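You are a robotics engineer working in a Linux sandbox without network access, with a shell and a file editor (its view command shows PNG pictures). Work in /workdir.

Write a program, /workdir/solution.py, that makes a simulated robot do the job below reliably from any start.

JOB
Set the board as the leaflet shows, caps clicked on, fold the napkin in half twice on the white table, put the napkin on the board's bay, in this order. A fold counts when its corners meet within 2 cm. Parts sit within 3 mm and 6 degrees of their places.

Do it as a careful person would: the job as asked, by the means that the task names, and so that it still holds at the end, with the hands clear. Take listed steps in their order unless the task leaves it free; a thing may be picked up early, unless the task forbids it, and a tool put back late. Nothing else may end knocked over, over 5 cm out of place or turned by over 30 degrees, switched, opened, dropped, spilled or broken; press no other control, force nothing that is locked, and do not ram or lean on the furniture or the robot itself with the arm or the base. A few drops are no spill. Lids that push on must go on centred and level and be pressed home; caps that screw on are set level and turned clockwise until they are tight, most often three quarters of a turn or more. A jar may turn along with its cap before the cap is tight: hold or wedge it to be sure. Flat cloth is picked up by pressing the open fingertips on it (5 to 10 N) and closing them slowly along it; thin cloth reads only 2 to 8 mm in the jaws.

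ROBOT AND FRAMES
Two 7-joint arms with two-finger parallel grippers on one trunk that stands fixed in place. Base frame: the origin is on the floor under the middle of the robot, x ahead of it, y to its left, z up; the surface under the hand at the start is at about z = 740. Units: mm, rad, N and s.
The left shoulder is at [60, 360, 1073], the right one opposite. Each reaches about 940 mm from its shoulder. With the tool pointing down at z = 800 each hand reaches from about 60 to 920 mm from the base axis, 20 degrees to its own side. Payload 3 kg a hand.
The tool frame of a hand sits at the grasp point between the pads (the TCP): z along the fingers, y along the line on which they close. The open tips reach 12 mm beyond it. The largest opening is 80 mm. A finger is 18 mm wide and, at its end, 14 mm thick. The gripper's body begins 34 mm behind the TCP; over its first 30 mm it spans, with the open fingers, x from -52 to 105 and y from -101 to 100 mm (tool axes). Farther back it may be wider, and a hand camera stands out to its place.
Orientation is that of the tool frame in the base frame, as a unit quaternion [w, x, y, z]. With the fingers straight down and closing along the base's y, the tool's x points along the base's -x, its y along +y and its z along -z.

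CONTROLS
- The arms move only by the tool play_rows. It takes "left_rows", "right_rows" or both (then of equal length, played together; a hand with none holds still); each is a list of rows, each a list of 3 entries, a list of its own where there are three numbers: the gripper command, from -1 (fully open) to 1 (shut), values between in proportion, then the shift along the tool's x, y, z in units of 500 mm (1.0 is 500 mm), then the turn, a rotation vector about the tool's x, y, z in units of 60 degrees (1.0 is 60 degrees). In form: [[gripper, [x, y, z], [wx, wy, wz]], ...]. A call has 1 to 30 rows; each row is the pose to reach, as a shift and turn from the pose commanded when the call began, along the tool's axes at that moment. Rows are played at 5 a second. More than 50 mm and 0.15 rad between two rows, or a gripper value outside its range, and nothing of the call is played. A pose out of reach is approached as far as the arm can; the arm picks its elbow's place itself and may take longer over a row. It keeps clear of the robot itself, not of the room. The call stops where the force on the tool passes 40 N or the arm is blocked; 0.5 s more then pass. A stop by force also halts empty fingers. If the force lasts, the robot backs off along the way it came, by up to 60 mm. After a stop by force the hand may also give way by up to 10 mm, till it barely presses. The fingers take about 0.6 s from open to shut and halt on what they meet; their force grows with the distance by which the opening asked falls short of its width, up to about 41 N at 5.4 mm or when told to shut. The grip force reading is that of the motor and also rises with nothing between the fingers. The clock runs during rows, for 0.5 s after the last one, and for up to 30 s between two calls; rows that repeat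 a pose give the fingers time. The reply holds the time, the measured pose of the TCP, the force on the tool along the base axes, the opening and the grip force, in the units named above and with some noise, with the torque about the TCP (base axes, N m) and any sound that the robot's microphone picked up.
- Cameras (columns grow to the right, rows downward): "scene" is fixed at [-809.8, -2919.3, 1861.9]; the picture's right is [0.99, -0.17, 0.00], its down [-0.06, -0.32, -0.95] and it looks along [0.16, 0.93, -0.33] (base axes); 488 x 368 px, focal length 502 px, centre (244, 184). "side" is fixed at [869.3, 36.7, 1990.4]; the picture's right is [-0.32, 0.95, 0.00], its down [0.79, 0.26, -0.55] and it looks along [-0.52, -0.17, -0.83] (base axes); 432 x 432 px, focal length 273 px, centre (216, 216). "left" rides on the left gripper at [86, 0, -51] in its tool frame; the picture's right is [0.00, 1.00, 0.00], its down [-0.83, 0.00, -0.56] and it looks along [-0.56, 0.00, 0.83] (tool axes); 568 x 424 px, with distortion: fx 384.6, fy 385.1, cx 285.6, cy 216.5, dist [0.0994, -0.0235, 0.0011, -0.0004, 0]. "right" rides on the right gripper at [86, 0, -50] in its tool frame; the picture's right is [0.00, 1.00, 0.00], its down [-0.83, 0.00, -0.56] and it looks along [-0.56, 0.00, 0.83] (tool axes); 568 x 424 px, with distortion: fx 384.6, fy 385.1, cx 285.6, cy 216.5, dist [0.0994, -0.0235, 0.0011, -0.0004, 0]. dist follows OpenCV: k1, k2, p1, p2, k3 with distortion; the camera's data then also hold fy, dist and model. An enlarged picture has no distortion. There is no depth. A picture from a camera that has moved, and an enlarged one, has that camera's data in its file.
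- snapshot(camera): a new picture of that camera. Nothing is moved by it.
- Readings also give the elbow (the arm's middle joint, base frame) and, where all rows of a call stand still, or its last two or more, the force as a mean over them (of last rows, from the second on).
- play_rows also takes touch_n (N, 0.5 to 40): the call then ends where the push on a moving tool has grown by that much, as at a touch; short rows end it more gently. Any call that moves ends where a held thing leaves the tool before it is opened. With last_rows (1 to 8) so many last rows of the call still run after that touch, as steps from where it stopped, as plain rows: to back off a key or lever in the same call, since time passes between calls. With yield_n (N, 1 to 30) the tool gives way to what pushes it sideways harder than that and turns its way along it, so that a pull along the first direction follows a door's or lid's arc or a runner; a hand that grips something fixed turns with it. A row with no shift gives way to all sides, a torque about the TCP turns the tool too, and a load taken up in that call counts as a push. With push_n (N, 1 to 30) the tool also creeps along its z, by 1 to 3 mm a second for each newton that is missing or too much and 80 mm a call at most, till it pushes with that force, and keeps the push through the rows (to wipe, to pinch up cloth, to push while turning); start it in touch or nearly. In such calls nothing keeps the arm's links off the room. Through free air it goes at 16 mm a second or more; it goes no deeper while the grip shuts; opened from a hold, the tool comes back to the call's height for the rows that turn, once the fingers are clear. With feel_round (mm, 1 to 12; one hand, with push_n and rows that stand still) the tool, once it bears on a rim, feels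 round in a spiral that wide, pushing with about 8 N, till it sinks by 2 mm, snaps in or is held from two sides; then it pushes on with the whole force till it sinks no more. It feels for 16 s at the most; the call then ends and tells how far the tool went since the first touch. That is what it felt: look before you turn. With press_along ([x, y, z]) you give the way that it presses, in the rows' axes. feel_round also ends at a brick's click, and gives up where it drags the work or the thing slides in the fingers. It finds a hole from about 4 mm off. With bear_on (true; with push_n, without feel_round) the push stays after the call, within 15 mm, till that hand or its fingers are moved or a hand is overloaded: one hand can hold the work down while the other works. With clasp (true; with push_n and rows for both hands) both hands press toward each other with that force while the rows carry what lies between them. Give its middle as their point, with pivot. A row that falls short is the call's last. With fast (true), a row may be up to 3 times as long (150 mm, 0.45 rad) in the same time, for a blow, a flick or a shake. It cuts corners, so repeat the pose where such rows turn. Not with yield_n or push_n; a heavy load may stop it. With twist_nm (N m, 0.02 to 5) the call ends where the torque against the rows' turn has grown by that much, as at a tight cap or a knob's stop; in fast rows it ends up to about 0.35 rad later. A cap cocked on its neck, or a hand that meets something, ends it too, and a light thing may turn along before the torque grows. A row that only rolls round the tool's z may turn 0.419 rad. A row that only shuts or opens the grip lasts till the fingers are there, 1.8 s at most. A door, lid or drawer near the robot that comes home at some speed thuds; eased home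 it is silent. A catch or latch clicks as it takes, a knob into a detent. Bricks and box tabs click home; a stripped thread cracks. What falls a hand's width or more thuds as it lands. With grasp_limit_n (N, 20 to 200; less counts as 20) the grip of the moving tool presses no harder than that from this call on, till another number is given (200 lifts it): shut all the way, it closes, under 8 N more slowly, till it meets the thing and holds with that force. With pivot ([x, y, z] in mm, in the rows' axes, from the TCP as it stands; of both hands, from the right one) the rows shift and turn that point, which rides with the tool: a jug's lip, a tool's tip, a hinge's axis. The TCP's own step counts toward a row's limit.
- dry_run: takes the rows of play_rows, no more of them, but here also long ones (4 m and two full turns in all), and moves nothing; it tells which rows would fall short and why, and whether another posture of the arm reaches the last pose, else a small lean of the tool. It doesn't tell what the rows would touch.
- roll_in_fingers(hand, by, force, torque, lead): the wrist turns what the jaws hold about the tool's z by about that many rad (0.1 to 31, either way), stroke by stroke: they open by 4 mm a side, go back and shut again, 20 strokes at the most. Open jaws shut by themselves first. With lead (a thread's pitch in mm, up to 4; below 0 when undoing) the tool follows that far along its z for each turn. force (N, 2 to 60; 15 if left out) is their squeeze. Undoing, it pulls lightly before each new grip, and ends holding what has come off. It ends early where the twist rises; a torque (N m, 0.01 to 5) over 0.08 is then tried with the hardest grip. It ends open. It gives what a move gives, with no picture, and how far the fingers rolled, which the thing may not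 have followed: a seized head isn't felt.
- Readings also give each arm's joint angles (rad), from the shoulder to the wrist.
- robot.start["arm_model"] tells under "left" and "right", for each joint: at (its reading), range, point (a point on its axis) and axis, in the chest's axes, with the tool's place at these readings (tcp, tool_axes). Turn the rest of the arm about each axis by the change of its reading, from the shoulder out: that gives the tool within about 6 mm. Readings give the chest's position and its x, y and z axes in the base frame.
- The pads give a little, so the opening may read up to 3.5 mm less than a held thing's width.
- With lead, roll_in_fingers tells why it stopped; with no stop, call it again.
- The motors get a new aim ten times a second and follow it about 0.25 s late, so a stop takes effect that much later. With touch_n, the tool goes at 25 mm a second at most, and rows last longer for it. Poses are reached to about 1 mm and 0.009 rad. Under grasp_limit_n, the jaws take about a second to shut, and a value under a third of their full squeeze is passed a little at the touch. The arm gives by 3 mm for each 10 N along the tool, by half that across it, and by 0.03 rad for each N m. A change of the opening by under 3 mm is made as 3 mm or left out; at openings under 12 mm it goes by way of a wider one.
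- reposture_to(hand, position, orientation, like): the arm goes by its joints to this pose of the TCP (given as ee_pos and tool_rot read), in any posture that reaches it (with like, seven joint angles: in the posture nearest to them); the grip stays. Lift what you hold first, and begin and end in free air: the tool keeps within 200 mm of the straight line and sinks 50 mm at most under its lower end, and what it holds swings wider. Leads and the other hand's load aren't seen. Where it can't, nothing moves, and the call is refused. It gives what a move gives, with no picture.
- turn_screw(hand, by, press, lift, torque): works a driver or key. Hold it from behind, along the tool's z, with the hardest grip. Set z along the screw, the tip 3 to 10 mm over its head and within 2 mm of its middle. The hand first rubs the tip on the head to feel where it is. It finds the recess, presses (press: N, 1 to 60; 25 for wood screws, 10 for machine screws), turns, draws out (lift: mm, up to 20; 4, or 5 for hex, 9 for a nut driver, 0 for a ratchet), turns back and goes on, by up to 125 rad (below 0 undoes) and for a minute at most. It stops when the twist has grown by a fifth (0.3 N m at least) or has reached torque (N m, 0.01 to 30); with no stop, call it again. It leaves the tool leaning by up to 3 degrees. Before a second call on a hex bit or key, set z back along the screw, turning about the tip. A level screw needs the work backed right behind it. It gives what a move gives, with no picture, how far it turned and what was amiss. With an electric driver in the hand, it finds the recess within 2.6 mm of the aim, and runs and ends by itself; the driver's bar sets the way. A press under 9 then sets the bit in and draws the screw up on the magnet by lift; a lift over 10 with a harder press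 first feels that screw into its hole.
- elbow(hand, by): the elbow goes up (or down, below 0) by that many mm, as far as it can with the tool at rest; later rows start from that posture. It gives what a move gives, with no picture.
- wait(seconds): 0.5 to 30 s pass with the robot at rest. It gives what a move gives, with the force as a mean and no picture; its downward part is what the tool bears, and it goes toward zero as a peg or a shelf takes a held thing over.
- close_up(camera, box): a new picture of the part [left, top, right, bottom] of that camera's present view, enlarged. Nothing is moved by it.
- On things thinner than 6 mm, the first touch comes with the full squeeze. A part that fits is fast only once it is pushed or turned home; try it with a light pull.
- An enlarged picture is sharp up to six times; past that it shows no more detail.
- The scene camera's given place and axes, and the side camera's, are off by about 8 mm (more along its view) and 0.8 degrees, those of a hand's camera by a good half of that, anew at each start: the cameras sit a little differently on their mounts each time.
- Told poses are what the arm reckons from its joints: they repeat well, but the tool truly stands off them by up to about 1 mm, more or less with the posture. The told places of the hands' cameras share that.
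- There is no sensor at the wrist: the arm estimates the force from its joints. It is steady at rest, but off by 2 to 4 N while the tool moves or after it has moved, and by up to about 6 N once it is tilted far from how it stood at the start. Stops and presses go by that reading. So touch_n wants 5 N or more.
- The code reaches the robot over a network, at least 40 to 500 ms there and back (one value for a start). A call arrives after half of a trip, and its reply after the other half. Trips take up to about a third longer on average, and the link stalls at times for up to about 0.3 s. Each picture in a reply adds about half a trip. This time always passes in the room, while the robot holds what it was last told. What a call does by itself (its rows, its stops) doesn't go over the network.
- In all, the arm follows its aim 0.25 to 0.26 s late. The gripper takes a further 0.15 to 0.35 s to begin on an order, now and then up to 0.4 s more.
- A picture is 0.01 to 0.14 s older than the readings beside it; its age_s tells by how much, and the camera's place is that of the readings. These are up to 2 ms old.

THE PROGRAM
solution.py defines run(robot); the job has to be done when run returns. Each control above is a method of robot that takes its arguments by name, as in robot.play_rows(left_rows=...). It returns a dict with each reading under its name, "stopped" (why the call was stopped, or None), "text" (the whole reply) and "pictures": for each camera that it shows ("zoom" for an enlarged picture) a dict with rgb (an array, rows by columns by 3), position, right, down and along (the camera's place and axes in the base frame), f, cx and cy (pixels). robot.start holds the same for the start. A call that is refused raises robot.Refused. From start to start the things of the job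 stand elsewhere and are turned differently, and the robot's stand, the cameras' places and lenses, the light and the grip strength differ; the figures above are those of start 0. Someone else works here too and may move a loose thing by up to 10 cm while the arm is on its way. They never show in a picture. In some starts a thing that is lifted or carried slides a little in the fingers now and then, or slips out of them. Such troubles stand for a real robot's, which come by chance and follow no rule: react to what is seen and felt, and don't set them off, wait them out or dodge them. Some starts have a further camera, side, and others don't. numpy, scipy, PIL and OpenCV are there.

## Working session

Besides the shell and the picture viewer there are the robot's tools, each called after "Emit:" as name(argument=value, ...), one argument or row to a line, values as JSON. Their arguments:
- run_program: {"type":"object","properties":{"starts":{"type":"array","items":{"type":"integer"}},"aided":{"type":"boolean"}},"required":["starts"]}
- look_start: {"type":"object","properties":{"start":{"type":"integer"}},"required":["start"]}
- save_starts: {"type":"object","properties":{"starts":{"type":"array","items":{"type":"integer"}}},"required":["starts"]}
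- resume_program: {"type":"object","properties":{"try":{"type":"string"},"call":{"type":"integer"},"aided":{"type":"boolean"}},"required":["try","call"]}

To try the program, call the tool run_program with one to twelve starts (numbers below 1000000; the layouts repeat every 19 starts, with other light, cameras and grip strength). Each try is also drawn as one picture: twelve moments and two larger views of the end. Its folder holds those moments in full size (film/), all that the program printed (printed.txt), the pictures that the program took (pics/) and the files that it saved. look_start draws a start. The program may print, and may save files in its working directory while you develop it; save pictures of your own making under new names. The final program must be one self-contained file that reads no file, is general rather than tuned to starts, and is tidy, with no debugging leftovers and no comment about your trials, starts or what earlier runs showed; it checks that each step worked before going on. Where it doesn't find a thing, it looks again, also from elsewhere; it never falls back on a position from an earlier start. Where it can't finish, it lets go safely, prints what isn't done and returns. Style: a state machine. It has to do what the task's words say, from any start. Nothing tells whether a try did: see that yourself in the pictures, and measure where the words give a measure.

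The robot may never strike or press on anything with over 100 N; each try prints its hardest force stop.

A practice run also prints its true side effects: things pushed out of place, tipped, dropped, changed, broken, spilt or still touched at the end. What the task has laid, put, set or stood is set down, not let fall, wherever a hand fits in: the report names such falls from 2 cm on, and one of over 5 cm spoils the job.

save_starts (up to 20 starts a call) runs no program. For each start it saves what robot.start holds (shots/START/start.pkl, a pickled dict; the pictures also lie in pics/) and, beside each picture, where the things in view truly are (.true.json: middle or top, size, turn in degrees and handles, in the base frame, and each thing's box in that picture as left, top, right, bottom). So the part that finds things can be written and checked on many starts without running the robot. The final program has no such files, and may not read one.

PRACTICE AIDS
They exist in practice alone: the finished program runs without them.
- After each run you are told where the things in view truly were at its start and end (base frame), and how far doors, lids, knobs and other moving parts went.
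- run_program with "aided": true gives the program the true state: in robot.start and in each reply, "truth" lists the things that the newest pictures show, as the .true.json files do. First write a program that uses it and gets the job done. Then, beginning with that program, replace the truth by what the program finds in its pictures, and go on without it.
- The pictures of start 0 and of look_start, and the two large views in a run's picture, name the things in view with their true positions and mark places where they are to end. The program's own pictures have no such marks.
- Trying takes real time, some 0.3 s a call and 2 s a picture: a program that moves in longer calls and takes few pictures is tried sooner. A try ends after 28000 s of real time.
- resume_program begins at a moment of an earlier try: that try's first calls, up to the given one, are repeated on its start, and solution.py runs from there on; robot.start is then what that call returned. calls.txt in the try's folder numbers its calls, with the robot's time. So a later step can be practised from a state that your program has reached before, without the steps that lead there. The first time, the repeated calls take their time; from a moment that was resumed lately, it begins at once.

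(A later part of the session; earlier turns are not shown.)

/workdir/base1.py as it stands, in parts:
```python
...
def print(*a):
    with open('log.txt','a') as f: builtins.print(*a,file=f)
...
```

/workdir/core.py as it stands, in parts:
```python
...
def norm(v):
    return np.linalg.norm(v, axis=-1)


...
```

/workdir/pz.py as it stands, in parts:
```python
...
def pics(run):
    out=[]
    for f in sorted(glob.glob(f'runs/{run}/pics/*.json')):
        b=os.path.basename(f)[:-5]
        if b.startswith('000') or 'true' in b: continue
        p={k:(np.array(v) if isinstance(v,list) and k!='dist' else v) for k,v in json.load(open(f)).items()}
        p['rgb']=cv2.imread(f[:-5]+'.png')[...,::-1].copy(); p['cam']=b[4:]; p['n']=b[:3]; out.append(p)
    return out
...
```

Emit:
run_program(
  starts=[1236,1238,1239,1240,1241,1243,1244,1245,1248,1250,1251,1252],
)

```text
start 1236: the program ran to its end; ended at 622 s after 358 calls; force stops 0; side effects: none; picture: runs/060_start1236/film.png
truly, at the start (base frame, mm): small martini glass middle [709.0, 279.0, 796.0], turned 79.0 degrees; copper cup middle [762.0, 52.0, 761.0], turned 104.0 degrees; olive dish middle [568.0, -259.0, 753.0], turned -177.0 degrees; vermouth atomiser middle [781.0, -254.0, 778.0], turned -109.0 degrees; small carafe middle [774.0, -190.0, 784.0], turned -75.0 degrees; napkin middle [528.0, 155.0, 740.0], its own corners [[395.0, 291.0, 741.0], [391.0, 31.0, 742.0], [654.0, 24.0, 741.0], [658.0, 284.0, 741.0]], 100% lying open; white table top [725.0, 460.0, 740.0], turned 90.0 degrees; board's bay top [500.0, -110.0, 753.0], turned -90.0 degrees; small holder middle [710.0, 154.0, 746.0], turned -90.0 degrees; martini board middle [565.0, -110.0, 751.0], turned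 -90.0 degrees; plum bitters bottle middle [657.0, -445.0, 792.0], turned 12.0 degrees; lemon bitters bottle middle [575.0, -445.0, 792.0], turned 12.0 degrees; orange bitters bottle middle [740.0, -445.0, 792.0], turned 0.0 degrees; leaflet middle [941.0, -18.0, 873.0], turned -97.0 degrees; green t-shirt middle [554.0, 651.0, 753.0], its own corners (two of the hem, then the upper outer ends) [[748.0, 426.0, 742.0], [749.0, 847.0, 741.0], [429.0, 905.0, 752.0], [444.0, 418.0, 776.0]], the middle of its top edge [417.0, 662.0, 743.0], 45% lying open
truly, at the end (base frame, mm): small martini glass middle [689.0, -45.0, 809.0], turned 54.0 degrees; copper cup middle [691.0, -172.0, 774.0], turned 111.0 degrees; olive dish middle [631.0, -105.0, 766.0], turned 142.0 degrees; vermouth atomiser middle [624.0, -183.0, 791.0], turned -145.0 degrees; small carafe middle [689.0, -171.0, 801.0], turned -72.0 degrees; atomiser cap middle [624.0, -183.0, 823.0], turned -40.0 degrees; napkin middle [489.0, -109.0, 757.0], its own corners [[469.0, -21.0, 761.0], [473.0, -27.0, 754.0], [472.0, -30.0, 755.0], [480.0, -21.0, 754.0]], 26% lying open; white table top [725.0, 460.0, 740.0], turned 90.0 degrees; board's bay top [500.0, -110.0, 753.0], turned -90.0 degrees; yellow dust cap middle [462.0, -570.0, 757.0], turned 90.0 degrees; purple dust cap middle [462.0, -620.0, 757.0], turned 90.0 degrees; purple dasher middle [514.0, -570.0, 772.0], turned 90.0 degrees; red dust cap middle [462.0, -520.0, 757.0], turned 90.0 degrees; red dasher middle [514.0, -620.0, 772.0], turned 90.0 degrees; green dasher middle [514.0, -520.0, 772.0], turned 90.0 degrees; orange dust cap middle [462.0, -670.0, 757.0], turned 90.0 degrees
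The board is set and the napkin lies in its bay.

start 1238: the program ran to its end; ended at 949 s after 531 calls; force stops 0; side effects: none; picture: runs/060_start1238/film.png
truly, at the start (base frame, mm): small martini glass middle [855.0, 405.0, 796.0], turned -81.0 degrees; copper cup middle [835.0, 103.0, 761.0], turned 161.0 degrees; olive dish middle [632.0, -213.0, 753.0], turned -172.0 degrees; vermouth atomiser middle [541.0, -228.0, 778.0], turned -148.0 degrees; small carafe middle [847.0, -214.0, 784.0], turned 24.0 degrees; carafe stopper middle [716.0, 207.0, 753.0], turned -82.0 degrees; atomiser cap middle [866.0, -131.0, 752.0], turned -118.0 degrees; napkin middle [628.0, 205.0, 740.0], its own corners [[495.0, 341.0, 741.0], [491.0, 81.0, 742.0], [754.0, 74.0, 741.0], [758.0, 334.0, 741.0]], 100% lying open; white table top [825.0, 510.0, 740.0], turned 90.0 degrees; board's bay top [600.0, -60.0, 753.0], turned -90.0 degrees; lemon bitters bottle middle [675.0, -395.0, 792.0], turned 12.0 degrees; orange dasher middle [614.0, -420.0, 772.0], turned 90.0 degrees; blue dust cap middle [562.0, -420.0, 757.0], turned 90.0 degrees; martini board middle [665.0, -60.0, 751.0], turned -90.0 degrees; green dasher middle [614.0, -470.0, 772.0], turned 90.0 degrees; plum bitters bottle middle [757.0, -395.0, 792.0], turned 12.0 degrees
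truly, at the end (base frame, mm): small martini glass middle [791.0, 5.0, 809.0], turned -110.0 degrees; copper cup middle [791.0, -123.0, 774.0], turned 117.0 degrees; olive dish middle [731.0, -56.0, 766.0], turned 148.0 degrees; vermouth atomiser middle [723.0, -134.0, 791.0], turned -116.0 degrees; small carafe middle [791.0, -121.0, 801.0], turned 34.0 degrees; atomiser cap middle [723.0, -134.0, 823.0], turned -149.0 degrees; napkin middle [591.0, -64.0, 757.0], its own corners [[570.0, 24.0, 759.0], [579.0, 18.0, 754.0], [577.0, 16.0, 754.0], [583.0, 24.0, 755.0]], 26% lying open; white table top [825.0, 510.0, 740.0], turned 90.0 degrees; board's bay top [600.0, -60.0, 753.0], turned -90.0 degrees; purple dust cap middle [562.0, -570.0, 757.0], turned 90.0 degrees; orange dust cap middle [562.0, -620.0, 757.0], turned 90.0 degrees; yellow dust cap middle [562.0, -520.0, 757.0], turned 90.0 degrees; red dust cap middle [562.0, -470.0, 757.0], turned 90.0 degrees; red dasher middle [614.0, -570.0, 772.0], turned 90.0 degrees; blue dasher middle [614.0, -620.0, 772.0], turned 90.0 degrees; dasher holder middle [588.0, -545.0, 747.0], turned -90.0 degrees
set_down: the dish does not go into its place
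The board is set and the napkin lies in its bay.

start 1239: the program ran to its end; ended at 1063 s after 548 calls; force stops 0; side effects: mb holder was pushed out of place; picture: runs/060_start1239/film.png
truly, at the start (base frame, mm): small martini glass middle [794.0, 380.0, 796.0], turned -77.0 degrees; copper cup middle [833.0, 134.0, 761.0], turned 65.0 degrees; olive dish middle [677.0, -332.0, 753.0], turned -16.0 degrees; vermouth atomiser middle [440.0, -304.0, 778.0], turned 8.0 degrees; small carafe middle [494.0, -256.0, 784.0], turned 173.0 degrees; carafe stopper middle [669.0, 131.0, 753.0], turned -117.0 degrees; atomiser cap middle [617.0, 114.0, 753.0], turned -172.0 degrees; napkin middle [578.0, 155.0, 740.0], its own corners [[445.0, 291.0, 741.0], [441.0, 31.0, 742.0], [704.0, 24.0, 741.0], [708.0, 284.0, 741.0]], 100% lying open; white table top [775.0, 460.0, 740.0], turned 90.0 degrees; board's bay top [550.0, -110.0, 753.0], turned -90.0 degrees; martini board middle [615.0, -110.0, 751.0], turned -90.0 degrees; lemon bitters bottle middle [625.0, -445.0, 792.0], turned 12.0 degrees; plum bitters bottle middle [707.0, -445.0, 792.0], turned 12.0 degrees; orange bitters bottle middle [790.0, -445.0, 792.0], turned 0.0 degrees; small holder middle [760.0, 154.0, 746.0], turned -90.0 degrees; dasher holder middle [538.0, -595.0, 747.0], turned -90.0 degrees
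truly, at the end (base frame, mm): small martini glass middle [744.0, -52.0, 809.0], turned 75.0 degrees; copper cup middle [741.0, -180.0, 774.0], turned 60.0 degrees; olive dish middle [682.0, -112.0, 766.0], turned 58.0 degrees; vermouth atomiser middle [673.0, -190.0, 791.0], turned 27.0 degrees; small carafe middle [740.0, -180.0, 801.0], turned 176.0 degrees; atomiser cap middle [673.0, -190.0, 823.0], turned 163.0 degrees; napkin middle [533.0, -117.0, 758.0], its own corners [[494.0, -36.0, 761.0], [502.0, -40.0, 754.0], [500.0, -44.0, 755.0], [504.0, -33.0, 754.0]], 27% lying open; white table top [775.0, 460.0, 740.0], turned 90.0 degrees; board's bay top [552.0, -113.0, 753.0], turned -91.0 degrees; yellow dust cap middle [512.0, -570.0, 757.0], turned 90.0 degrees; purple dust cap middle [512.0, -620.0, 757.0], turned 90.0 degrees; red dust cap middle [512.0, -520.0, 757.0], turned 90.0 degrees; orange dust cap middle [512.0, -670.0, 757.0], turned 90.0 degrees; purple dasher middle [564.0, -570.0, 772.0], turned 90.0 degrees; red dasher middle [564.0, -620.0, 772.0], turned 90.0 degrees; blue dust cap middle [512.0, -470.0, 757.0], turned 90.0 degrees
carry: it slipped out of the fingers
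carry: it slipped out of the fingers
carry: it slipped out of the fingers
The board is set and the napkin lies in its bay.

start 1240: the program ran to its end; ended at 1015 s after 515 calls; force stops 0; side effects: none; picture: runs/060_start1240/film.png
truly, at the start (base frame, mm): small martini glass middle [817.0, 171.0, 796.0], turned 115.0 degrees; copper cup middle [769.0, -1.0, 761.0], turned -139.0 degrees; olive dish middle [547.0, -333.0, 753.0], turned -118.0 degrees; vermouth atomiser middle [438.0, -355.0, 778.0], turned -178.0 degrees; small carafe middle [777.0, -99.0, 784.0], turned 155.0 degrees; carafe stopper middle [727.0, 289.0, 752.0], turned 71.0 degrees; atomiser cap middle [782.0, 162.0, 752.0], turned 30.0 degrees; napkin middle [517.0, 113.0, 740.0], its own corners [[362.0, 224.0, 741.0], [402.0, -32.0, 742.0], [662.0, 5.0, 741.0], [622.0, 262.0, 741.0]], 100% lying open; white table top [725.0, 410.0, 740.0], turned 90.0 degrees; board's bay top [500.0, -160.0, 753.0], turned -90.0 degrees; martini board middle [565.0, -160.0, 751.0], turned -90.0 degrees; lemon bitters bottle middle [575.0, -495.0, 792.0], turned 12.0 degrees; small holder middle [717.0, 124.0, 746.0], turned -83.0 degrees; plum bitters bottle middle [657.0, -495.0, 792.0], turned 12.0 degrees; orange bitters bottle middle [740.0, -495.0, 792.0], turned 0.0 degrees; dasher holder middle [488.0, -645.0, 747.0], turned -90.0 degrees
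truly, at the end (base frame, mm): small martini glass middle [690.0, -95.0, 809.0], turned 99.0 degrees; copper cup middle [691.0, -222.0, 774.0], turned -169.0 degrees; olive dish middle [631.0, -154.0, 766.0], turned -96.0 degrees; vermouth atomiser middle [623.0, -233.0, 791.0], turned 154.0 degrees; small carafe middle [691.0, -220.0, 801.0], turned 148.0 degrees; carafe stopper middle [691.0, -220.0, 846.0], turned 24.0 degrees; atomiser cap middle [623.0, -233.0, 823.0], turned 143.0 degrees; napkin middle [494.0, -159.0, 757.0], its own corners [[475.0, -73.0, 759.0], [477.0, -72.0, 754.0], [476.0, -83.0, 755.0], [484.0, -73.0, 754.0]], 28% lying open; white table top [725.0, 410.0, 740.0], turned 90.0 degrees; board's bay top [500.0, -160.0, 753.0], turned -90.0 degrees; red dust cap middle [462.0, -570.0, 757.0], turned 90.0 degrees; yellow dust cap middle [462.0, -620.0, 757.0], turned 90.0 degrees; green dasher middle [514.0, -570.0, 772.0], turned 90.0 degrees; blue dust cap middle [462.0, -520.0, 757.0], turned 90.0 degrees; purple dasher middle [514.0, -620.0, 772.0], turned 90.0 degrees; orange dasher middle [514.0, -520.0, 772.0], turned 90.0 degrees
set_down: the glass does not go into its place
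The board is set and the napkin lies in its bay.

start 1241: the program ran to its end; ended at 803 s after 387 calls; force stops 0; side effects: none; picture: runs/060_start1241/film.png
truly, at the start (base frame, mm): small martini glass middle [814.0, 234.0, 796.0], turned 113.0 degrees; copper cup middle [731.0, -46.0, 761.0], turned 79.0 degrees; olive dish middle [473.0, -387.0, 753.0], turned 62.0 degrees; vermouth atomiser middle [561.0, -405.0, 778.0], turned 94.0 degrees; small carafe middle [714.0, -374.0, 784.0], turned -126.0 degrees; carafe stopper middle [737.0, 184.0, 752.0], turned 158.0 degrees; atomiser cap middle [798.0, 13.0, 752.0], turned -44.0 degrees; napkin middle [521.0, 96.0, 740.0], its own corners [[396.0, 239.0, 741.0], [377.0, -20.0, 742.0], [639.0, -42.0, 741.0], [658.0, 217.0, 741.0]], 100% lying open; white table top [725.0, 360.0, 740.0], turned 90.0 degrees; board's bay top [500.0, -210.0, 753.0], turned -90.0 degrees; small holder middle [710.0, 54.0, 746.0], turned -90.0 degrees; martini board middle [565.0, -210.0, 751.0], turned -90.0 degrees; lemon bitters bottle middle [575.0, -545.0, 792.0], turned 12.0 degrees; plum bitters bottle middle [657.0, -545.0, 792.0], turned 12.0 degrees; orange bitters bottle middle [740.0, -545.0, 792.0], turned 0.0 degrees; leaflet middle [946.0, -193.0, 873.0], turned -94.0 degrees
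truly, at the end (base frame, mm): small martini glass middle [690.0, -144.0, 809.0], turned 84.0 degrees; copper cup middle [690.0, -271.0, 774.0], turned 6.0 degrees; olive dish middle [632.0, -205.0, 766.0], turned 70.0 degrees; vermouth atomiser middle [624.0, -284.0, 791.0], turned 67.0 degrees; small carafe middle [690.0, -272.0, 801.0], turned -117.0 degrees; carafe stopper middle [690.0, -272.0, 846.0], turned 109.0 degrees; atomiser cap middle [624.0, -284.0, 823.0], turned -63.0 degrees; napkin middle [492.0, -211.0, 756.0], its own corners [[476.0, -124.0, 758.0], [479.0, -123.0, 754.0], [478.0, -132.0, 755.0], [486.0, -124.0, 754.0]], 27% lying open; white table top [725.0, 360.0, 740.0], turned 90.0 degrees; board's bay top [500.0, -210.0, 753.0], turned -90.0 degrees; blue dust cap middle [462.0, -570.0, 757.0], turned 90.0 degrees; red dust cap middle [462.0, -620.0, 757.0], turned 90.0 degrees; orange dasher middle [514.0, -570.0, 772.0], turned 90.0 degrees; green dasher middle [514.0, -620.0, 772.0], turned 90.0 degrees; yellow dust cap middle [462.0, -670.0, 757.0], turned 90.0 degrees; purple dasher middle [514.0, -670.0, 772.0], turned 90.0 degrees
The board is set and the napkin lies in its bay.

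start 1243: the program ran to its end; ended at 780 s after 375 calls; force stops 0; side effects: none; picture: runs/060_start1243/film.png
truly, at the start (base frame, mm): small martini glass middle [673.0, 282.0, 796.0], turned 179.0 degrees; copper cup middle [767.0, 4.0, 761.0], turned 90.0 degrees; olive dish middle [890.0, -330.0, 753.0], turned -113.0 degrees; vermouth atomiser middle [630.0, -324.0, 778.0], turned 69.0 degrees; small carafe middle [568.0, -312.0, 784.0], turned 20.0 degrees; carafe stopper middle [671.0, 9.0, 753.0], turned -179.0 degrees; atomiser cap middle [844.0, 197.0, 752.0], turned -22.0 degrees; napkin middle [578.0, 105.0, 740.0], its own corners [[445.0, 241.0, 741.0], [441.0, -19.0, 742.0], [704.0, -26.0, 741.0], [708.0, 234.0, 741.0]], 100% lying open; white table top [775.0, 410.0, 740.0], turned 90.0 degrees; board's bay top [550.0, -160.0, 753.0], turned -90.0 degrees; martini board middle [615.0, -160.0, 751.0], turned -90.0 degrees; small holder middle [760.0, 104.0, 746.0], turned -90.0 degrees; lemon bitters bottle middle [625.0, -495.0, 792.0], turned 12.0 degrees; plum bitters bottle middle [707.0, -495.0, 792.0], turned 12.0 degrees; orange bitters bottle middle [790.0, -495.0, 792.0], turned 0.0 degrees; leaflet middle [936.0, -65.0, 873.0], turned -95.0 degrees
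truly, at the end (base frame, mm): small martini glass middle [739.0, -94.0, 809.0], turned 152.0 degrees; copper cup middle [741.0, -221.0, 774.0], turned 145.0 degrees; olive dish middle [681.0, -155.0, 766.0], turned -163.0 degrees; vermouth atomiser middle [673.0, -233.0, 791.0], turned 36.0 degrees; small carafe middle [740.0, -220.0, 801.0], turned 25.0 degrees; atomiser cap middle [673.0, -233.0, 823.0], turned -51.0 degrees; napkin middle [539.0, -158.0, 757.0], its own corners [[514.0, -71.0, 759.0], [519.0, -77.0, 754.0], [516.0, -81.0, 755.0], [525.0, -71.0, 754.0]], 27% lying open; white table top [775.0, 410.0, 740.0], turned 90.0 degrees; board's bay top [550.0, -160.0, 753.0], turned -90.0 degrees; red dust cap middle [512.0, -570.0, 757.0], turned 90.0 degrees; yellow dust cap middle [512.0, -620.0, 757.0], turned 90.0 degrees; blue dust cap middle [512.0, -520.0, 757.0], turned 90.0 degrees; purple dust cap middle [512.0, -670.0, 757.0], turned 90.0 degrees; green dasher middle [564.0, -570.0, 772.0], turned 90.0 degrees; purple dasher middle [564.0, -620.0, 772.0], turned 90.0 degrees; orange dasher middle [564.0, -520.0, 772.0], turned 90.0 degrees
The board is set and the napkin lies in its bay.

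start 1244: the program ran to its end; ended at 761 s after 421 calls; force stops 0; side effects: none; picture: runs/060_start1244/film.png
truly, at the start (base frame, mm): small martini glass middle [783.0, 268.0, 796.0], turned 31.0 degrees; copper cup middle [823.0, 58.0, 761.0], turned -90.0 degrees; olive dish middle [782.0, -268.0, 753.0], turned -37.0 degrees; vermouth atomiser middle [449.0, -250.0, 778.0], turned 120.0 degrees; small carafe middle [695.0, -263.0, 784.0], turned -151.0 degrees; carafe stopper middle [844.0, 170.0, 752.0], turned -175.0 degrees; atomiser cap middle [661.0, 191.0, 753.0], turned -168.0 degrees; napkin middle [578.0, 155.0, 740.0], its own corners [[445.0, 291.0, 741.0], [441.0, 31.0, 742.0], [704.0, 24.0, 741.0], [708.0, 284.0, 741.0]], 100% lying open; white table top [775.0, 460.0, 740.0], turned 90.0 degrees; board's bay top [550.0, -110.0, 753.0], turned -90.0 degrees; martini board middle [615.0, -110.0, 751.0], turned -90.0 degrees; lemon bitters bottle middle [625.0, -445.0, 792.0], turned 12.0 degrees; plum bitters bottle middle [707.0, -445.0, 792.0], turned 12.0 degrees; orange dasher middle [564.0, -470.0, 772.0], turned 90.0 degrees; small holder middle [760.0, 154.0, 746.0], turned -90.0 degrees; orange bitters bottle middle [790.0, -445.0, 792.0], turned 0.0 degrees
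truly, at the end (base frame, mm): small martini glass middle [739.0, -45.0, 809.0], turned 7.0 degrees; copper cup middle [740.0, -172.0, 774.0], turned -117.0 degrees; olive dish middle [682.0, -106.0, 766.0], turned -16.0 degrees; vermouth atomiser middle [673.0, -183.0, 791.0], turned 74.0 degrees; small carafe middle [740.0, -172.0, 801.0], turned -144.0 degrees; atomiser cap middle [673.0, -183.0, 823.0], turned 164.0 degrees; napkin middle [540.0, -112.0, 757.0], its own corners [[513.0, -26.0, 760.0], [522.0, -30.0, 754.0], [518.0, -36.0, 754.0], [525.0, -25.0, 754.0]], 27% lying open; white table top [775.0, 460.0, 740.0], turned 90.0 degrees; board's bay top [550.0, -110.0, 753.0], turned -90.0 degrees; yellow dust cap middle [512.0, -570.0, 757.0], turned 90.0 degrees; purple dust cap middle [512.0, -620.0, 757.0], turned 90.0 degrees; red dust cap middle [512.0, -520.0, 757.0], turned 90.0 degrees; orange dust cap middle [512.0, -670.0, 757.0], turned 90.0 degrees; purple dasher middle [564.0, -570.0, 772.0], turned 90.0 degrees; red dasher middle [564.0, -620.0, 772.0], turned 90.0 degrees; green dasher middle [564.0, -520.0, 772.0], turned 90.0 degrees
carry: it slipped out of the fingers
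The board is set and the napkin lies in its bay.

start 1245: the program ran to its end; ended at 648 s after 383 calls; force stops 0; side effects: none; picture: runs/060_start1245/film.png
truly, at the start (base frame, mm): small martini glass middle [777.0, 265.0, 796.0], turned -62.0 degrees; copper cup middle [772.0, -3.0, 761.0], turned 90.0 degrees; olive dish middle [559.0, -376.0, 753.0], turned -140.0 degrees; vermouth atomiser middle [779.0, -314.0, 778.0], turned -68.0 degrees; small carafe middle [703.0, -343.0, 784.0], turned -47.0 degrees; carafe stopper middle [820.0, 55.0, 752.0], turned 27.0 degrees; atomiser cap middle [630.0, -24.0, 752.0], turned 112.0 degrees; napkin middle [581.0, 178.0, 740.0], its own corners [[454.0, 320.0, 741.0], [438.0, 61.0, 742.0], [700.0, 41.0, 741.0], [716.0, 300.0, 741.0]], 100% lying open; white table top [775.0, 410.0, 740.0], turned 90.0 degrees; board's bay top [550.0, -160.0, 753.0], turned -90.0 degrees; lemon bitters bottle middle [625.0, -495.0, 792.0], turned 12.0 degrees; orange dasher middle [564.0, -520.0, 772.0], turned 90.0 degrees; blue dust cap middle [512.0, -520.0, 757.0], turned 90.0 degrees; martini board middle [615.0, -160.0, 751.0], turned -90.0 degrees; plum bitters bottle middle [707.0, -495.0, 792.0], turned 12.0 degrees; green dasher middle [564.0, -570.0, 772.0], turned 90.0 degrees
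truly, at the end (base frame, mm): small martini glass middle [740.0, -95.0, 809.0], turned -88.0 degrees; copper cup middle [740.0, -221.0, 774.0], turned 54.0 degrees; olive dish middle [681.0, -155.0, 766.0], turned -71.0 degrees; vermouth atomiser middle [673.0, -234.0, 791.0], turned -85.0 degrees; small carafe middle [739.0, -222.0, 801.0], turned -37.0 degrees; atomiser cap middle [673.0, -234.0, 823.0], turned 27.0 degrees; napkin middle [544.0, -160.0, 757.0], its own corners [[524.0, -75.0, 760.0], [531.0, -72.0, 754.0], [529.0, -83.0, 755.0], [534.0, -73.0, 754.0]], 28% lying open; white table top [775.0, 410.0, 740.0], turned 90.0 degrees; board's bay top [550.0, -160.0, 753.0], turned -90.0 degrees; red dust cap middle [512.0, -570.0, 757.0], turned 90.0 degrees; yellow dust cap middle [512.0, -620.0, 757.0], turned 90.0 degrees; blue dust cap middle [512.0, -520.0, 757.0], turned 90.0 degrees; purple dust cap middle [512.0, -670.0, 757.0], turned 90.0 degrees; green dasher middle [564.0, -570.0, 772.0], turned 90.0 degrees; purple dasher middle [564.0, -620.0, 772.0], turned 90.0 degrees; orange dasher middle [564.0, -520.0, 772.0], turned 90.0 degrees
The board is set and the napkin lies in its bay.

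start 1248: the program ran to its end; ended at 695 s after 343 calls; force stops 0; side effects: none; picture: runs/060_start1248/film.png
truly, at the start (base frame, mm): small martini glass middle [751.0, 230.0, 796.0], turned 16.0 degrees; copper cup middle [781.0, -97.0, 761.0], turned -85.0 degrees; olive dish middle [721.0, -369.0, 753.0], turned -98.0 degrees; vermouth atomiser middle [473.0, -394.0, 778.0], turned 84.0 degrees; small carafe middle [647.0, -380.0, 784.0], turned 137.0 degrees; carafe stopper middle [798.0, 10.0, 752.0], turned -53.0 degrees; atomiser cap middle [597.0, 19.0, 753.0], turned 128.0 degrees; napkin middle [528.0, 55.0, 740.0], its own corners [[395.0, 191.0, 741.0], [391.0, -69.0, 742.0], [654.0, -76.0, 741.0], [658.0, 184.0, 741.0]], 100% lying open; white table top [725.0, 360.0, 740.0], turned 90.0 degrees; board's bay top [500.0, -210.0, 753.0], turned -90.0 degrees; small holder middle [710.0, 54.0, 746.0], turned -90.0 degrees; lemon bitters bottle middle [575.0, -545.0, 792.0], turned 12.0 degrees; martini board middle [565.0, -210.0, 751.0], turned -90.0 degrees; plum bitters bottle middle [657.0, -545.0, 792.0], turned 12.0 degrees; orange dasher middle [514.0, -570.0, 772.0], turned 90.0 degrees; orange bitters bottle middle [740.0, -545.0, 792.0], turned 0.0 degrees
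truly, at the end (base frame, mm): small martini glass middle [690.0, -145.0, 809.0], turned -12.0 degrees; copper cup middle [690.0, -272.0, 774.0], turned -97.0 degrees; olive dish middle [631.0, -205.0, 766.0], turned -73.0 degrees; vermouth atomiser middle [624.0, -284.0, 791.0], turned 62.0 degrees; small carafe middle [690.0, -271.0, 801.0], turned 146.0 degrees; atomiser cap middle [623.0, -284.0, 824.0], turned 101.0 degrees; napkin middle [479.0, -211.0, 757.0], its own corners [[448.0, -131.0, 761.0], [446.0, -132.0, 754.0], [446.0, -138.0, 755.0], [454.0, -128.0, 754.0]], 27% lying open; white table top [725.0, 360.0, 740.0], turned 90.0 degrees; board's bay top [500.0, -210.0, 753.0], turned -90.0 degrees; blue dust cap middle [462.0, -570.0, 757.0], turned 90.0 degrees; red dust cap middle [462.0, -620.0, 757.0], turned 90.0 degrees; orange dasher middle [514.0, -570.0, 772.0], turned 90.0 degrees; green dasher middle [514.0, -620.0, 772.0], turned 90.0 degrees; yellow dust cap middle [462.0, -670.0, 757.0], turned 90.0 degrees; purple dasher middle [514.0, -670.0, 772.0], turned 90.0 degrees; lemon bitters bottle middle [575.0, -545.0, 792.0], turned 12.0 degrees
The board is set and the napkin lies in its bay.

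start 1250: the program ran to its end; ended at 744 s after 403 calls; force stops 0; side effects: none; picture: runs/060_start1250/film.png
truly, at the start (base frame, mm): small martini glass middle [805.0, 214.0, 796.0], turned -99.0 degrees; copper cup middle [682.0, 279.0, 761.0], turned -130.0 degrees; olive dish middle [631.0, -314.0, 753.0], turned 82.0 degrees; vermouth atomiser middle [446.0, -314.0, 778.0], turned -17.0 degrees; small carafe middle [789.0, -329.0, 784.0], turned 131.0 degrees; carafe stopper middle [757.0, 6.0, 752.0], turned -134.0 degrees; atomiser cap middle [707.0, 86.0, 753.0], turned 8.0 degrees; napkin middle [578.0, 105.0, 740.0], its own corners [[445.0, 241.0, 741.0], [441.0, -19.0, 742.0], [704.0, -26.0, 741.0], [708.0, 234.0, 741.0]], 100% lying open; white table top [775.0, 410.0, 740.0], turned 90.0 degrees; board's bay top [550.0, -160.0, 753.0], turned -90.0 degrees; martini board middle [615.0, -160.0, 751.0], turned -90.0 degrees; lemon bitters bottle middle [625.0, -495.0, 792.0], turned 12.0 degrees; plum bitters bottle middle [707.0, -495.0, 792.0], turned 12.0 degrees; orange dasher middle [564.0, -520.0, 772.0], turned 90.0 degrees; small holder middle [760.0, 104.0, 746.0], turned -90.0 degrees; orange bitters bottle middle [790.0, -495.0, 792.0], turned 0.0 degrees
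truly, at the end (base frame, mm): small martini glass middle [740.0, -95.0, 809.0], turned -121.0 degrees; copper cup middle [740.0, -222.0, 774.0], turned 172.0 degrees; olive dish middle [681.0, -155.0, 766.0], turned 51.0 degrees; vermouth atomiser middle [674.0, -233.0, 791.0], turned 23.0 degrees; small carafe middle [740.0, -222.0, 801.0], turned 136.0 degrees; atomiser cap middle [674.0, -233.0, 823.0], turned -5.0 degrees; napkin middle [550.0, -159.0, 756.0], its own corners [[536.0, -74.0, 757.0], [539.0, -69.0, 754.0], [537.0, -79.0, 755.0], [543.0, -72.0, 755.0]], 27% lying open; white table top [775.0, 410.0, 740.0], turned 90.0 degrees; board's bay top [550.0, -160.0, 753.0], turned -90.0 degrees; red dust cap middle [512.0, -570.0, 757.0], turned 90.0 degrees; yellow dust cap middle [512.0, -620.0, 757.0], turned 90.0 degrees; blue dust cap middle [512.0, -520.0, 757.0], turned 90.0 degrees; purple dust cap middle [512.0, -670.0, 757.0], turned 90.0 degrees; green dasher middle [564.0, -570.0, 772.0], turned 90.0 degrees; purple dasher middle [564.0, -620.0, 772.0], turned 90.0 degrees; orange dasher middle [564.0, -520.0, 772.0], turned 90.0 degrees
The board is set and the napkin lies in its bay.

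start 1251: the program ran to its end; ended at 680 s after 403 calls; force stops 0; side effects: none; picture: runs/060_start1251/film.png
truly, at the start (base frame, mm): small martini glass middle [696.0, 199.0, 796.0], turned 175.0 degrees; copper cup middle [587.0, -7.0, 761.0], turned 92.0 degrees; olive dish middle [484.0, -321.0, 753.0], turned -49.0 degrees; vermouth atomiser middle [308.0, -356.0, 778.0], turned -62.0 degrees; small carafe middle [618.0, -333.0, 784.0], turned -51.0 degrees; napkin middle [428.0, 105.0, 740.0], its own corners [[295.0, 241.0, 741.0], [291.0, -19.0, 742.0], [554.0, -26.0, 741.0], [558.0, 234.0, 741.0]], 100% lying open; white table top [625.0, 410.0, 740.0], turned 90.0 degrees; board's bay top [400.0, -160.0, 753.0], turned -90.0 degrees; small holder middle [610.0, 104.0, 746.0], turned -90.0 degrees; leaflet middle [768.0, -132.0, 873.0], turned -92.0 degrees; martini board middle [465.0, -160.0, 751.0], turned -90.0 degrees; plum bitters bottle middle [557.0, -495.0, 792.0], turned 12.0 degrees; orange bitters bottle middle [640.0, -495.0, 792.0], turned 0.0 degrees; lemon bitters bottle middle [475.0, -495.0, 792.0], turned 12.0 degrees
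truly, at the end (base frame, mm): small martini glass middle [590.0, -95.0, 809.0], turned 148.0 degrees; copper cup middle [590.0, -221.0, 774.0], turned -31.0 degrees; olive dish middle [531.0, -156.0, 766.0], turned -51.0 degrees; vermouth atomiser middle [524.0, -234.0, 791.0], turned -15.0 degrees; small carafe middle [590.0, -222.0, 801.0], turned -41.0 degrees; atomiser cap middle [524.0, -234.0, 824.0], turned -156.0 degrees; napkin middle [384.0, -159.0, 758.0], its own corners [[355.0, -72.0, 761.0], [362.0, -81.0, 754.0], [360.0, -82.0, 754.0], [368.0, -71.0, 754.0]], 27% lying open; white table top [625.0, 410.0, 740.0], turned 90.0 degrees; board's bay top [400.0, -160.0, 753.0], turned -90.0 degrees; green dasher middle [414.0, -570.0, 772.0], turned 90.0 degrees; purple dasher middle [414.0, -620.0, 772.0], turned 90.0 degrees; lemon bitters bottle middle [475.0, -495.0, 792.0], turned 12.0 degrees; orange dasher middle [414.0, -520.0, 772.0], turned 90.0 degrees; red dust cap middle [362.0, -570.0, 757.0], turned 90.0 degrees; red dasher middle [414.0, -670.0, 772.0], turned 90.0 degrees; yellow dust cap middle [362.0, -620.0, 757.0], turned 90.0 degrees
The board is set and the napkin lies in its bay.

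start 1252: the program ran to its end; ended at 754 s after 457 calls; force stops 0; side effects: none; picture: runs/060_start1252/film.png
truly, at the start (base frame, mm): small martini glass middle [758.0, 90.0, 796.0], turned 47.0 degrees; copper cup middle [646.0, 294.0, 761.0], turned 114.0 degrees; olive dish middle [359.0, -368.0, 753.0], turned 112.0 degrees; vermouth atomiser middle [708.0, -418.0, 778.0], turned 26.0 degrees; small carafe middle [433.0, -362.0, 784.0], turned 0.0 degrees; carafe stopper middle [641.0, 171.0, 752.0], turned 93.0 degrees; atomiser cap middle [642.0, 218.0, 752.0], turned 118.0 degrees; napkin middle [461.0, 66.0, 740.0], its own corners [[313.0, 186.0, 741.0], [340.0, -73.0, 742.0], [601.0, -49.0, 741.0], [575.0, 209.0, 741.0]], 100% lying open; white table top [675.0, 360.0, 740.0], turned 90.0 degrees; board's bay top [450.0, -210.0, 753.0], turned -90.0 degrees; small holder middle [660.0, 54.0, 746.0], turned -90.0 degrees; martini board middle [515.0, -210.0, 751.0], turned -90.0 degrees; lemon bitters bottle middle [525.0, -545.0, 792.0], turned 12.0 degrees; plum bitters bottle middle [607.0, -545.0, 792.0], turned 12.0 degrees; leaflet middle [904.0, -194.0, 873.0], turned -91.0 degrees; orange bitters bottle middle [690.0, -545.0, 792.0], turned 0.0 degrees
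truly, at the end (base frame, mm): small martini glass middle [640.0, -145.0, 809.0], turned 28.0 degrees; copper cup middle [640.0, -272.0, 774.0], turned 135.0 degrees; olive dish middle [580.0, -205.0, 766.0], turned 121.0 degrees; vermouth atomiser middle [573.0, -284.0, 791.0], turned 75.0 degrees; small carafe middle [640.0, -273.0, 801.0], turned 9.0 degrees; atomiser cap middle [573.0, -284.0, 823.0], turned 70.0 degrees; napkin middle [466.0, -210.0, 759.0], its own corners [[457.0, -126.0, 758.0], [474.0, -125.0, 754.0], [472.0, -126.0, 754.0], [481.0, -124.0, 754.0]], 26% lying open; white table top [675.0, 360.0, 740.0], turned 90.0 degrees; board's bay top [450.0, -210.0, 753.0], turned -90.0 degrees; orange dasher middle [464.0, -570.0, 772.0], turned 90.0 degrees; green dasher middle [464.0, -620.0, 772.0], turned 90.0 degrees; lemon bitters bottle middle [525.0, -545.0, 792.0], turned 12.0 degrees; blue dust cap middle [412.0, -570.0, 757.0], turned 90.0 degrees; red dust cap middle [412.0, -620.0, 757.0], turned 90.0 degrees; purple dasher middle [464.0, -670.0, 772.0], turned 90.0 degrees; yellow dust cap middle [412.0, -670.0, 757.0], turned 90.0 degrees
The board is set and the napkin lies in its bay.
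```

```bash
cd /workdir
python - <<'E'
import numpy as np, itertools
C={1236:[[469,-21,761],[473,-27,754],[472,-30,755],[480,-21,754]],1238:[[570,24,759],[579,18,754],[577,16,754],[583,24,755]],
1239:[[494,-36,761],[502,-40,754],[500,-44,755],[504,-33,754]],1240:[[475,-73,759],[477,-72,754],[476,-83,755],[484,-73,754]],
1241:[[476,-124,758],[479,-123,754],[478,-132,755],[486,-124,754]],1243:[[514,-71,759],[519,-77,754],[516,-81,755],[525,-71,754]],
1244:[[513,-26,760],[522,-30,754],[518,-36,754],[525,-25,754]],1245:[[524,-75,760],[531,-72,754],[529,-83,755],[534,-73,754]],
1248:[[448,-131,761],[446,-132,754],[446,-138,755],[454,-128,754]],1250:[[536,-74,757],[539,-69,754],[537,-79,755],[543,-72,755]],
1251:[[355,-72,761],[362,-81,754],[360,-82,754],[368,-71,754]],1252:[[457,-126,758],[474,-125,754],[472,-126,754],[481,-124,754]]}
for k,c in C.items():
    c=np.array(c); print(k, round(max(np.linalg.norm(a-b) for a,b in itertools.combinations(c,2)),1), end='; ')
E
echo; python - <<'E'
from pz import *
for r in ('060_start1239','060_start1252'): print(r,len(pics(r)))
E
cat src/80_folding.py
```

```text
1236 13.0; 1238 13.6; 1239 12.6; 1240 12.8; 1241 11.4; 1243 13.5; 1244 13.5; 1245 11.8; 1248 12.8; 1250 10.2; 1251 14.8; 1252 24.4; 
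060_start1239 111
060_start1252 85
# ---------------------------------------------------------------- folding the napkin

class Folding(Workplace):
    """The states that fold the napkin and bring it to the bay. Each move ends with a look at the napkin."""

    def expect(self, middle, angle, size):
        """Say how the napkin should lie now; its x axis points from the first fold to the open edge."""
        self.napkin = Outline(None, vec(*middle[:2], TABLE), angle, size * vec(1, 1))
        return self.look_at_napkin

    def look_at_napkin(self):
        """Look from above till all of the napkin has been seen."""
        if self.napkin is None:
            self.expect(on_board(self.board, *FREE_SPOT), self.board[2], NAPKIN)
        near, angle, views = self.napkin.middle, self.napkin.angle, []
        for x, y in [(0, 0)] + [(x, y) for y in (0, 150, -150) for x in (-100, 100)]:
            views.append(self.look("left", near + vec(x, y, 0), 400 if views else 190 + 0.75 * self.napkin.size.max()))
            napkin = napkin_outline(views, self.whites["left"], near, ground(self.board, near) + 3, angle)
            if napkin and napkin.whole:
                break
        else:
            raise Failed("the napkin is not to be seen")
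        self.napkin = napkin
        return self.judge_napkin

    def judge_napkin(self):
        """Go on according to how the napkin lies."""
        napkin, spot = self.napkin, in_board_axes(self.board, self.napkin.middle)
        self.tries["napkin"] += 1
        if self.tries["napkin"] > 25:
            raise Failed("the napkin does not follow the fingers")
        if napkin.area > 0.62 * NAPKIN ** 2:
            flat, free = napkin.fits(NAPKIN + 7, 12), (abs(spot - FREE_SPOT) < (24, 48)).all()
            if not (flat and free) and self.tries["pull"] < 3:
                return self.pull_clear
            if napkin.fits(NAPKIN + 7, 25):
                return self.pinch_middle
        x, y = spot - vec(LANE, 0)
        if napkin.fits(vec(NAPKIN / 2 + 2, NAPKIN + 4), 14):
            return self.pinch_end
        if not napkin.fits(NAPKIN / 2 + 3, 20):
            raise Failed("the napkin is not folded true")
        if np.hypot(x, y) < 50:
            self.home.append("napkin")
            return self.check_board
        if abs(napkin.angle - self.board[2] - 135) > 8 or abs(x) > 15 or not -18 < y - RUN_UP < 40:
            return self.turn_napkin
        return self.pinch_corner

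    def bear_on(self, poses, opening, force):
        """Set the open fingertips down on the cloth and press, if it still lies as it was seen."""
        arms = self.arms
        arms.openings.update({hand: opening for hand in poses})
        for above, step in ((40, 45), (7, 17)):
            arms.follow({hand: [shifted(pose, above * UP)] for hand, pose in poses.items()}, step=step)
        if not all(lies_as_seen(self.view(hand), self.whites[hand], self.napkin, self.board) for hand in poses):
            raise Failed("the napkin is not where it was seen")
        arms.follow({hand: [pose] for hand, pose in poses.items()}, step=3)
        arms.grip(list(poses), *[opening] * 4, push_n=force, grasp_limit_n=200)

    def sweep(self, way, force, last):
        """Close the left hand along the cloth, while the finger ahead keeps it pinned."""
        arms = self.arms
        start, first = arms.pose("left"), arms.openings["left"]
        openings = np.repeat(np.linspace(first, 12, 9)[1:], 2)
        for _ in range(5):
            start[2] = arms.pose("left")[2]
            poses = [shifted(start, way * (first - opening) / 2) for opening in openings]
            stop = arms.play({"left": arms.rows("left", poses, openings)}, push_n=force)
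            openings = openings[openings < arms.width("left") + 1]
            if not stop or arms.width("left") < 14:
                break
        if stop:
            arms.grip_pushing("left", force, *[12] * 4)
        arms.grip_pushing("left", force, last, last)
        if arms.width("left") > last + 3.8:
            arms.grip_pushing("left", force, last, last)

    def slide(self, start, end):
        """Press on the napkin with the left hand and take it along over the table."""
        arms = self.arms
        self.travel("left", shifted(start, 60 * UP))
        self.bear_on({"left": start}, 60, 8)
        arms.move("left", at_height(end, arms.pose("left")[2]), step=5, push_n=8)
        arms.shift("left", 70 * UP, step=20)

    def pull_clear(self):
        """Draw the open napkin by its leading side away from whatever it lies against."""
        napkin, goal = self.napkin, on_board(self.board, *FREE_SPOT, TABLE)
        self.tries["pull"] += 1
        ahead = 85 * unit(goal - napkin.middle) + (TIPS_DOWN - TABLE) * UP
        self.slide(pose_of(napkin.middle + ahead), pose_of(goal + ahead))
        return self.expect(goal, napkin.angle, NAPKIN)

    def side_by_side(self, middle, angle, z, apart=232):
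        """Poses of both hands on a line across the napkin, closing along the angle, cameras outward."""
        return {hand: pose_of(vec(*middle[:2], z) + side * apart / 2 * level(angle + 90), angle - side * 90)
                for hand, side in zip(HANDS, (-1, 1))}

    def move_both(self, middle, angle, z, step):
        paths = {hand: [pose] for hand, pose in self.side_by_side(middle, angle, z).items()}
        self.arms.follow(paths, step=step, cloth=True)

    def pinch_middle(self):
        """Pinch up the napkin's middle line with both hands; a bent arm is stiff, and must press more lightly."""
        arms, napkin = self.arms, self.napkin
        middle = np.mean([napkin.corner(direction) for direction in (45, 135, 225, 315)], 0)
        above = self.side_by_side(middle, napkin.angle, TABLE + 200, 260)
        self.travel("left", above["left"])
        arms.move("right", above["right"])
        self.tries["pleat"] += 1
        opening, thickest = PLEAT_TRIES[min(self.tries["pleat"], len(PLEAT_TRIES)) - 1]
        poses = self.side_by_side(middle, napkin.angle, TIPS_DOWN)
        force = float(np.interp(norm(poses["left"][:2] - SHOULDERS["left"][:2]), (400, 460), (6, 10)))
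        self.bear_on(poses, opening, force)
        jolted = "passed its limit" in arms.grip(HANDS, 0, 0, push_n=force)
        if jolted or not (1 < arms.width("right") < thickest and 1 < arms.width("left") < 4.6):
            arms.grip_pushing(HANDS, 5, 20, 40, 54, 60)
            raise Failed("the fingers did not take one clean pleat")
        self.move_both(middle, napkin.angle, TIPS_DOWN + HANG + 21, 12)
        return self.first_fold

    def first_fold(self):
        """Lay down the napkin that hangs by its middle, drawing the fold towards the robot."""
        angle, end = self.board[2], on_board(self.board, np.clip(430 - self.board[0], -115, -45), 290)
        self.move_both(end + 1.35 * HANG * level(angle), angle, TIPS_DOWN + HANG + 21, 6)
        self.move_both(end, angle, TIPS_DOWN + 5, 10.5)
        self.arms.grip(HANDS, 30, OPEN, OPEN)
        self.move_both(end, angle, TABLE + 180, 36)
        return self.expect(end + 50 * level(angle), angle, vec(NAPKIN / 2, NAPKIN))

    def pinch_end(self):
        """Take both layers of the folded napkin's left end."""
        left, right = self.napkin.corner(45), self.napkin.corner(-45)
        along = unit(left - right)
        point = left + 63 * np.cross(UP, along) + (5 - 53 / 2) * along
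        pose = at_height(pose_of(point, heading(along) - 90, 0, -1.2), TIPS_DOWN)
        self.travel("left", shifted(pose, 60 * UP))
        self.bear_on({"left": pose}, 53, 8)
        self.sweep(-along, 8, 4)
        self.tries["end"] += 1
        thickest = 7.8 if self.tries["end"] < 3 else 20
        if not 3 < self.arms.width("left") < thickest or self.arms.squeeze("left") < 1.5:
            self.undo_sweep(-along, 53)
            raise Failed("the fingers did not take both layers cleanly")
        return self.second_fold

    def undo_sweep(self, way, opening):
        start = self.arms.pose("left")
        openings = np.linspace(12, opening + 8, 10)
        poses = [shifted(start, -way * (width - 12) / 2) for width in openings]
        self.arms.play({"left": self.arms.rows("left", poses, openings)}, push_n=5)
        self.arms.openings["left"] = opening + 8

    def second_fold(self):
        """Carry that end over in an arc, lay it just beyond the other end, and smooth the corners down."""
        arms, napkin = self.arms, self.napkin
        left, right = napkin.corner(45), napkin.corner(-45)
        along, start = unit(left - right), arms.pose("left")
        angle, radius = heading(along) - 90, (start[:3] - (left + right) / 2) @ along
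        arc = [pose_of(vec(*start[:2], TIPS_DOWN + 1 + 12 * t) + 0.9 * radius * np.sin(np.pi * t) * UP
                       - (radius + 3.5) * (1 - np.cos(np.pi * t)) * along + 2 * t * level(angle), angle)
               for t in np.linspace(0, 1, 25)[1:]]
        self.expect(napkin.point(0, -NAPKIN / 4), angle, NAPKIN / 2)
        arms.move("left", *arc, cloth=True)
        arms.grip("left", 20, 40, 40)
        arms.shift("left", 70 * UP, step=20)
        corner = at_height(pose_of(right + 16 * along + 15 * np.cross(UP, along), angle - 90), TIPS_DOWN + 4)
        arms.openings["left"] = 30
        arms.move("left", shifted(corner, 43 * UP))
        arms.move("left", corner, step=8)
        arms.grip("left", *[30] * 4, push_n=5)
        arms.shift("left", 60 * UP, step=8)
        return self.look_at_napkin

    def turn_napkin(self):
        """Slide the napkin round till its closed corner, where all layers join, faces the bay."""
        goal, angle = on_board(self.board, LANE, RUN_UP), self.board[2] + 135
        swing = angle - self.napkin.angle
        self.slide(pose_of(self.napkin.point(0, 0, TIPS_DOWN + 4), -swing / 2), pose_of(goal, swing / 2))
        return self.expect(goal, angle, NAPKIN / 2)

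    def pinch_corner(self):
        """Take all four layers at the closed corner."""
        napkin = self.napkin
        back = level(napkin.angle - 45)
        depth = napkin.border @ back[:2]
        tip = vec(*napkin.border[abs(depth - depth.min() - 22) < 3].mean(0), TIPS_DOWN + 3) - 22 * back
        inside, opening, force = 33, 47, 14
        pose = pose_of(tip + (inside - opening / 2) * back, napkin.angle - 135, 0, 1.2)
        self.travel("left", shifted(pose, 60 * UP))
        self.bear_on({"left": pose}, opening, force)
        self.sweep(back, force, 4.5)
        if self.arms.width("left") > 20:
            self.undo_sweep(back, opening)
            raise Failed("the fingers did not take the corner cleanly")
        return self.drag_into_bay

    def drag_into_bay(self):
        """Lift that corner over the board's rim and draw the rest after it, so that the layers trail alike."""
        arms, start = self.arms, self.arms.pose("left")
        z, back = TABLE + 54, level(self.board[2] + 90)
        end = pose_of(on_board(self.board, LANE, -64, z), self.board[2])
        arms.move("left", at_height(shifted(start, -8 * back), z), step=8, cloth=True)
        arms.move("left", shifted(end, 25 * back), step=10, cloth=True)
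        arms.move("left", at_height(end, BAY_FLOOR + 19), step=6, cloth=True)
        arms.grip("left", 18, 26, 26)
        arms.shift("left", 80 * UP, step=20)
        return self.expect(on_board(self.board, *BAY_MIDDLE), self.napkin.angle, NAPKIN / 2)
```

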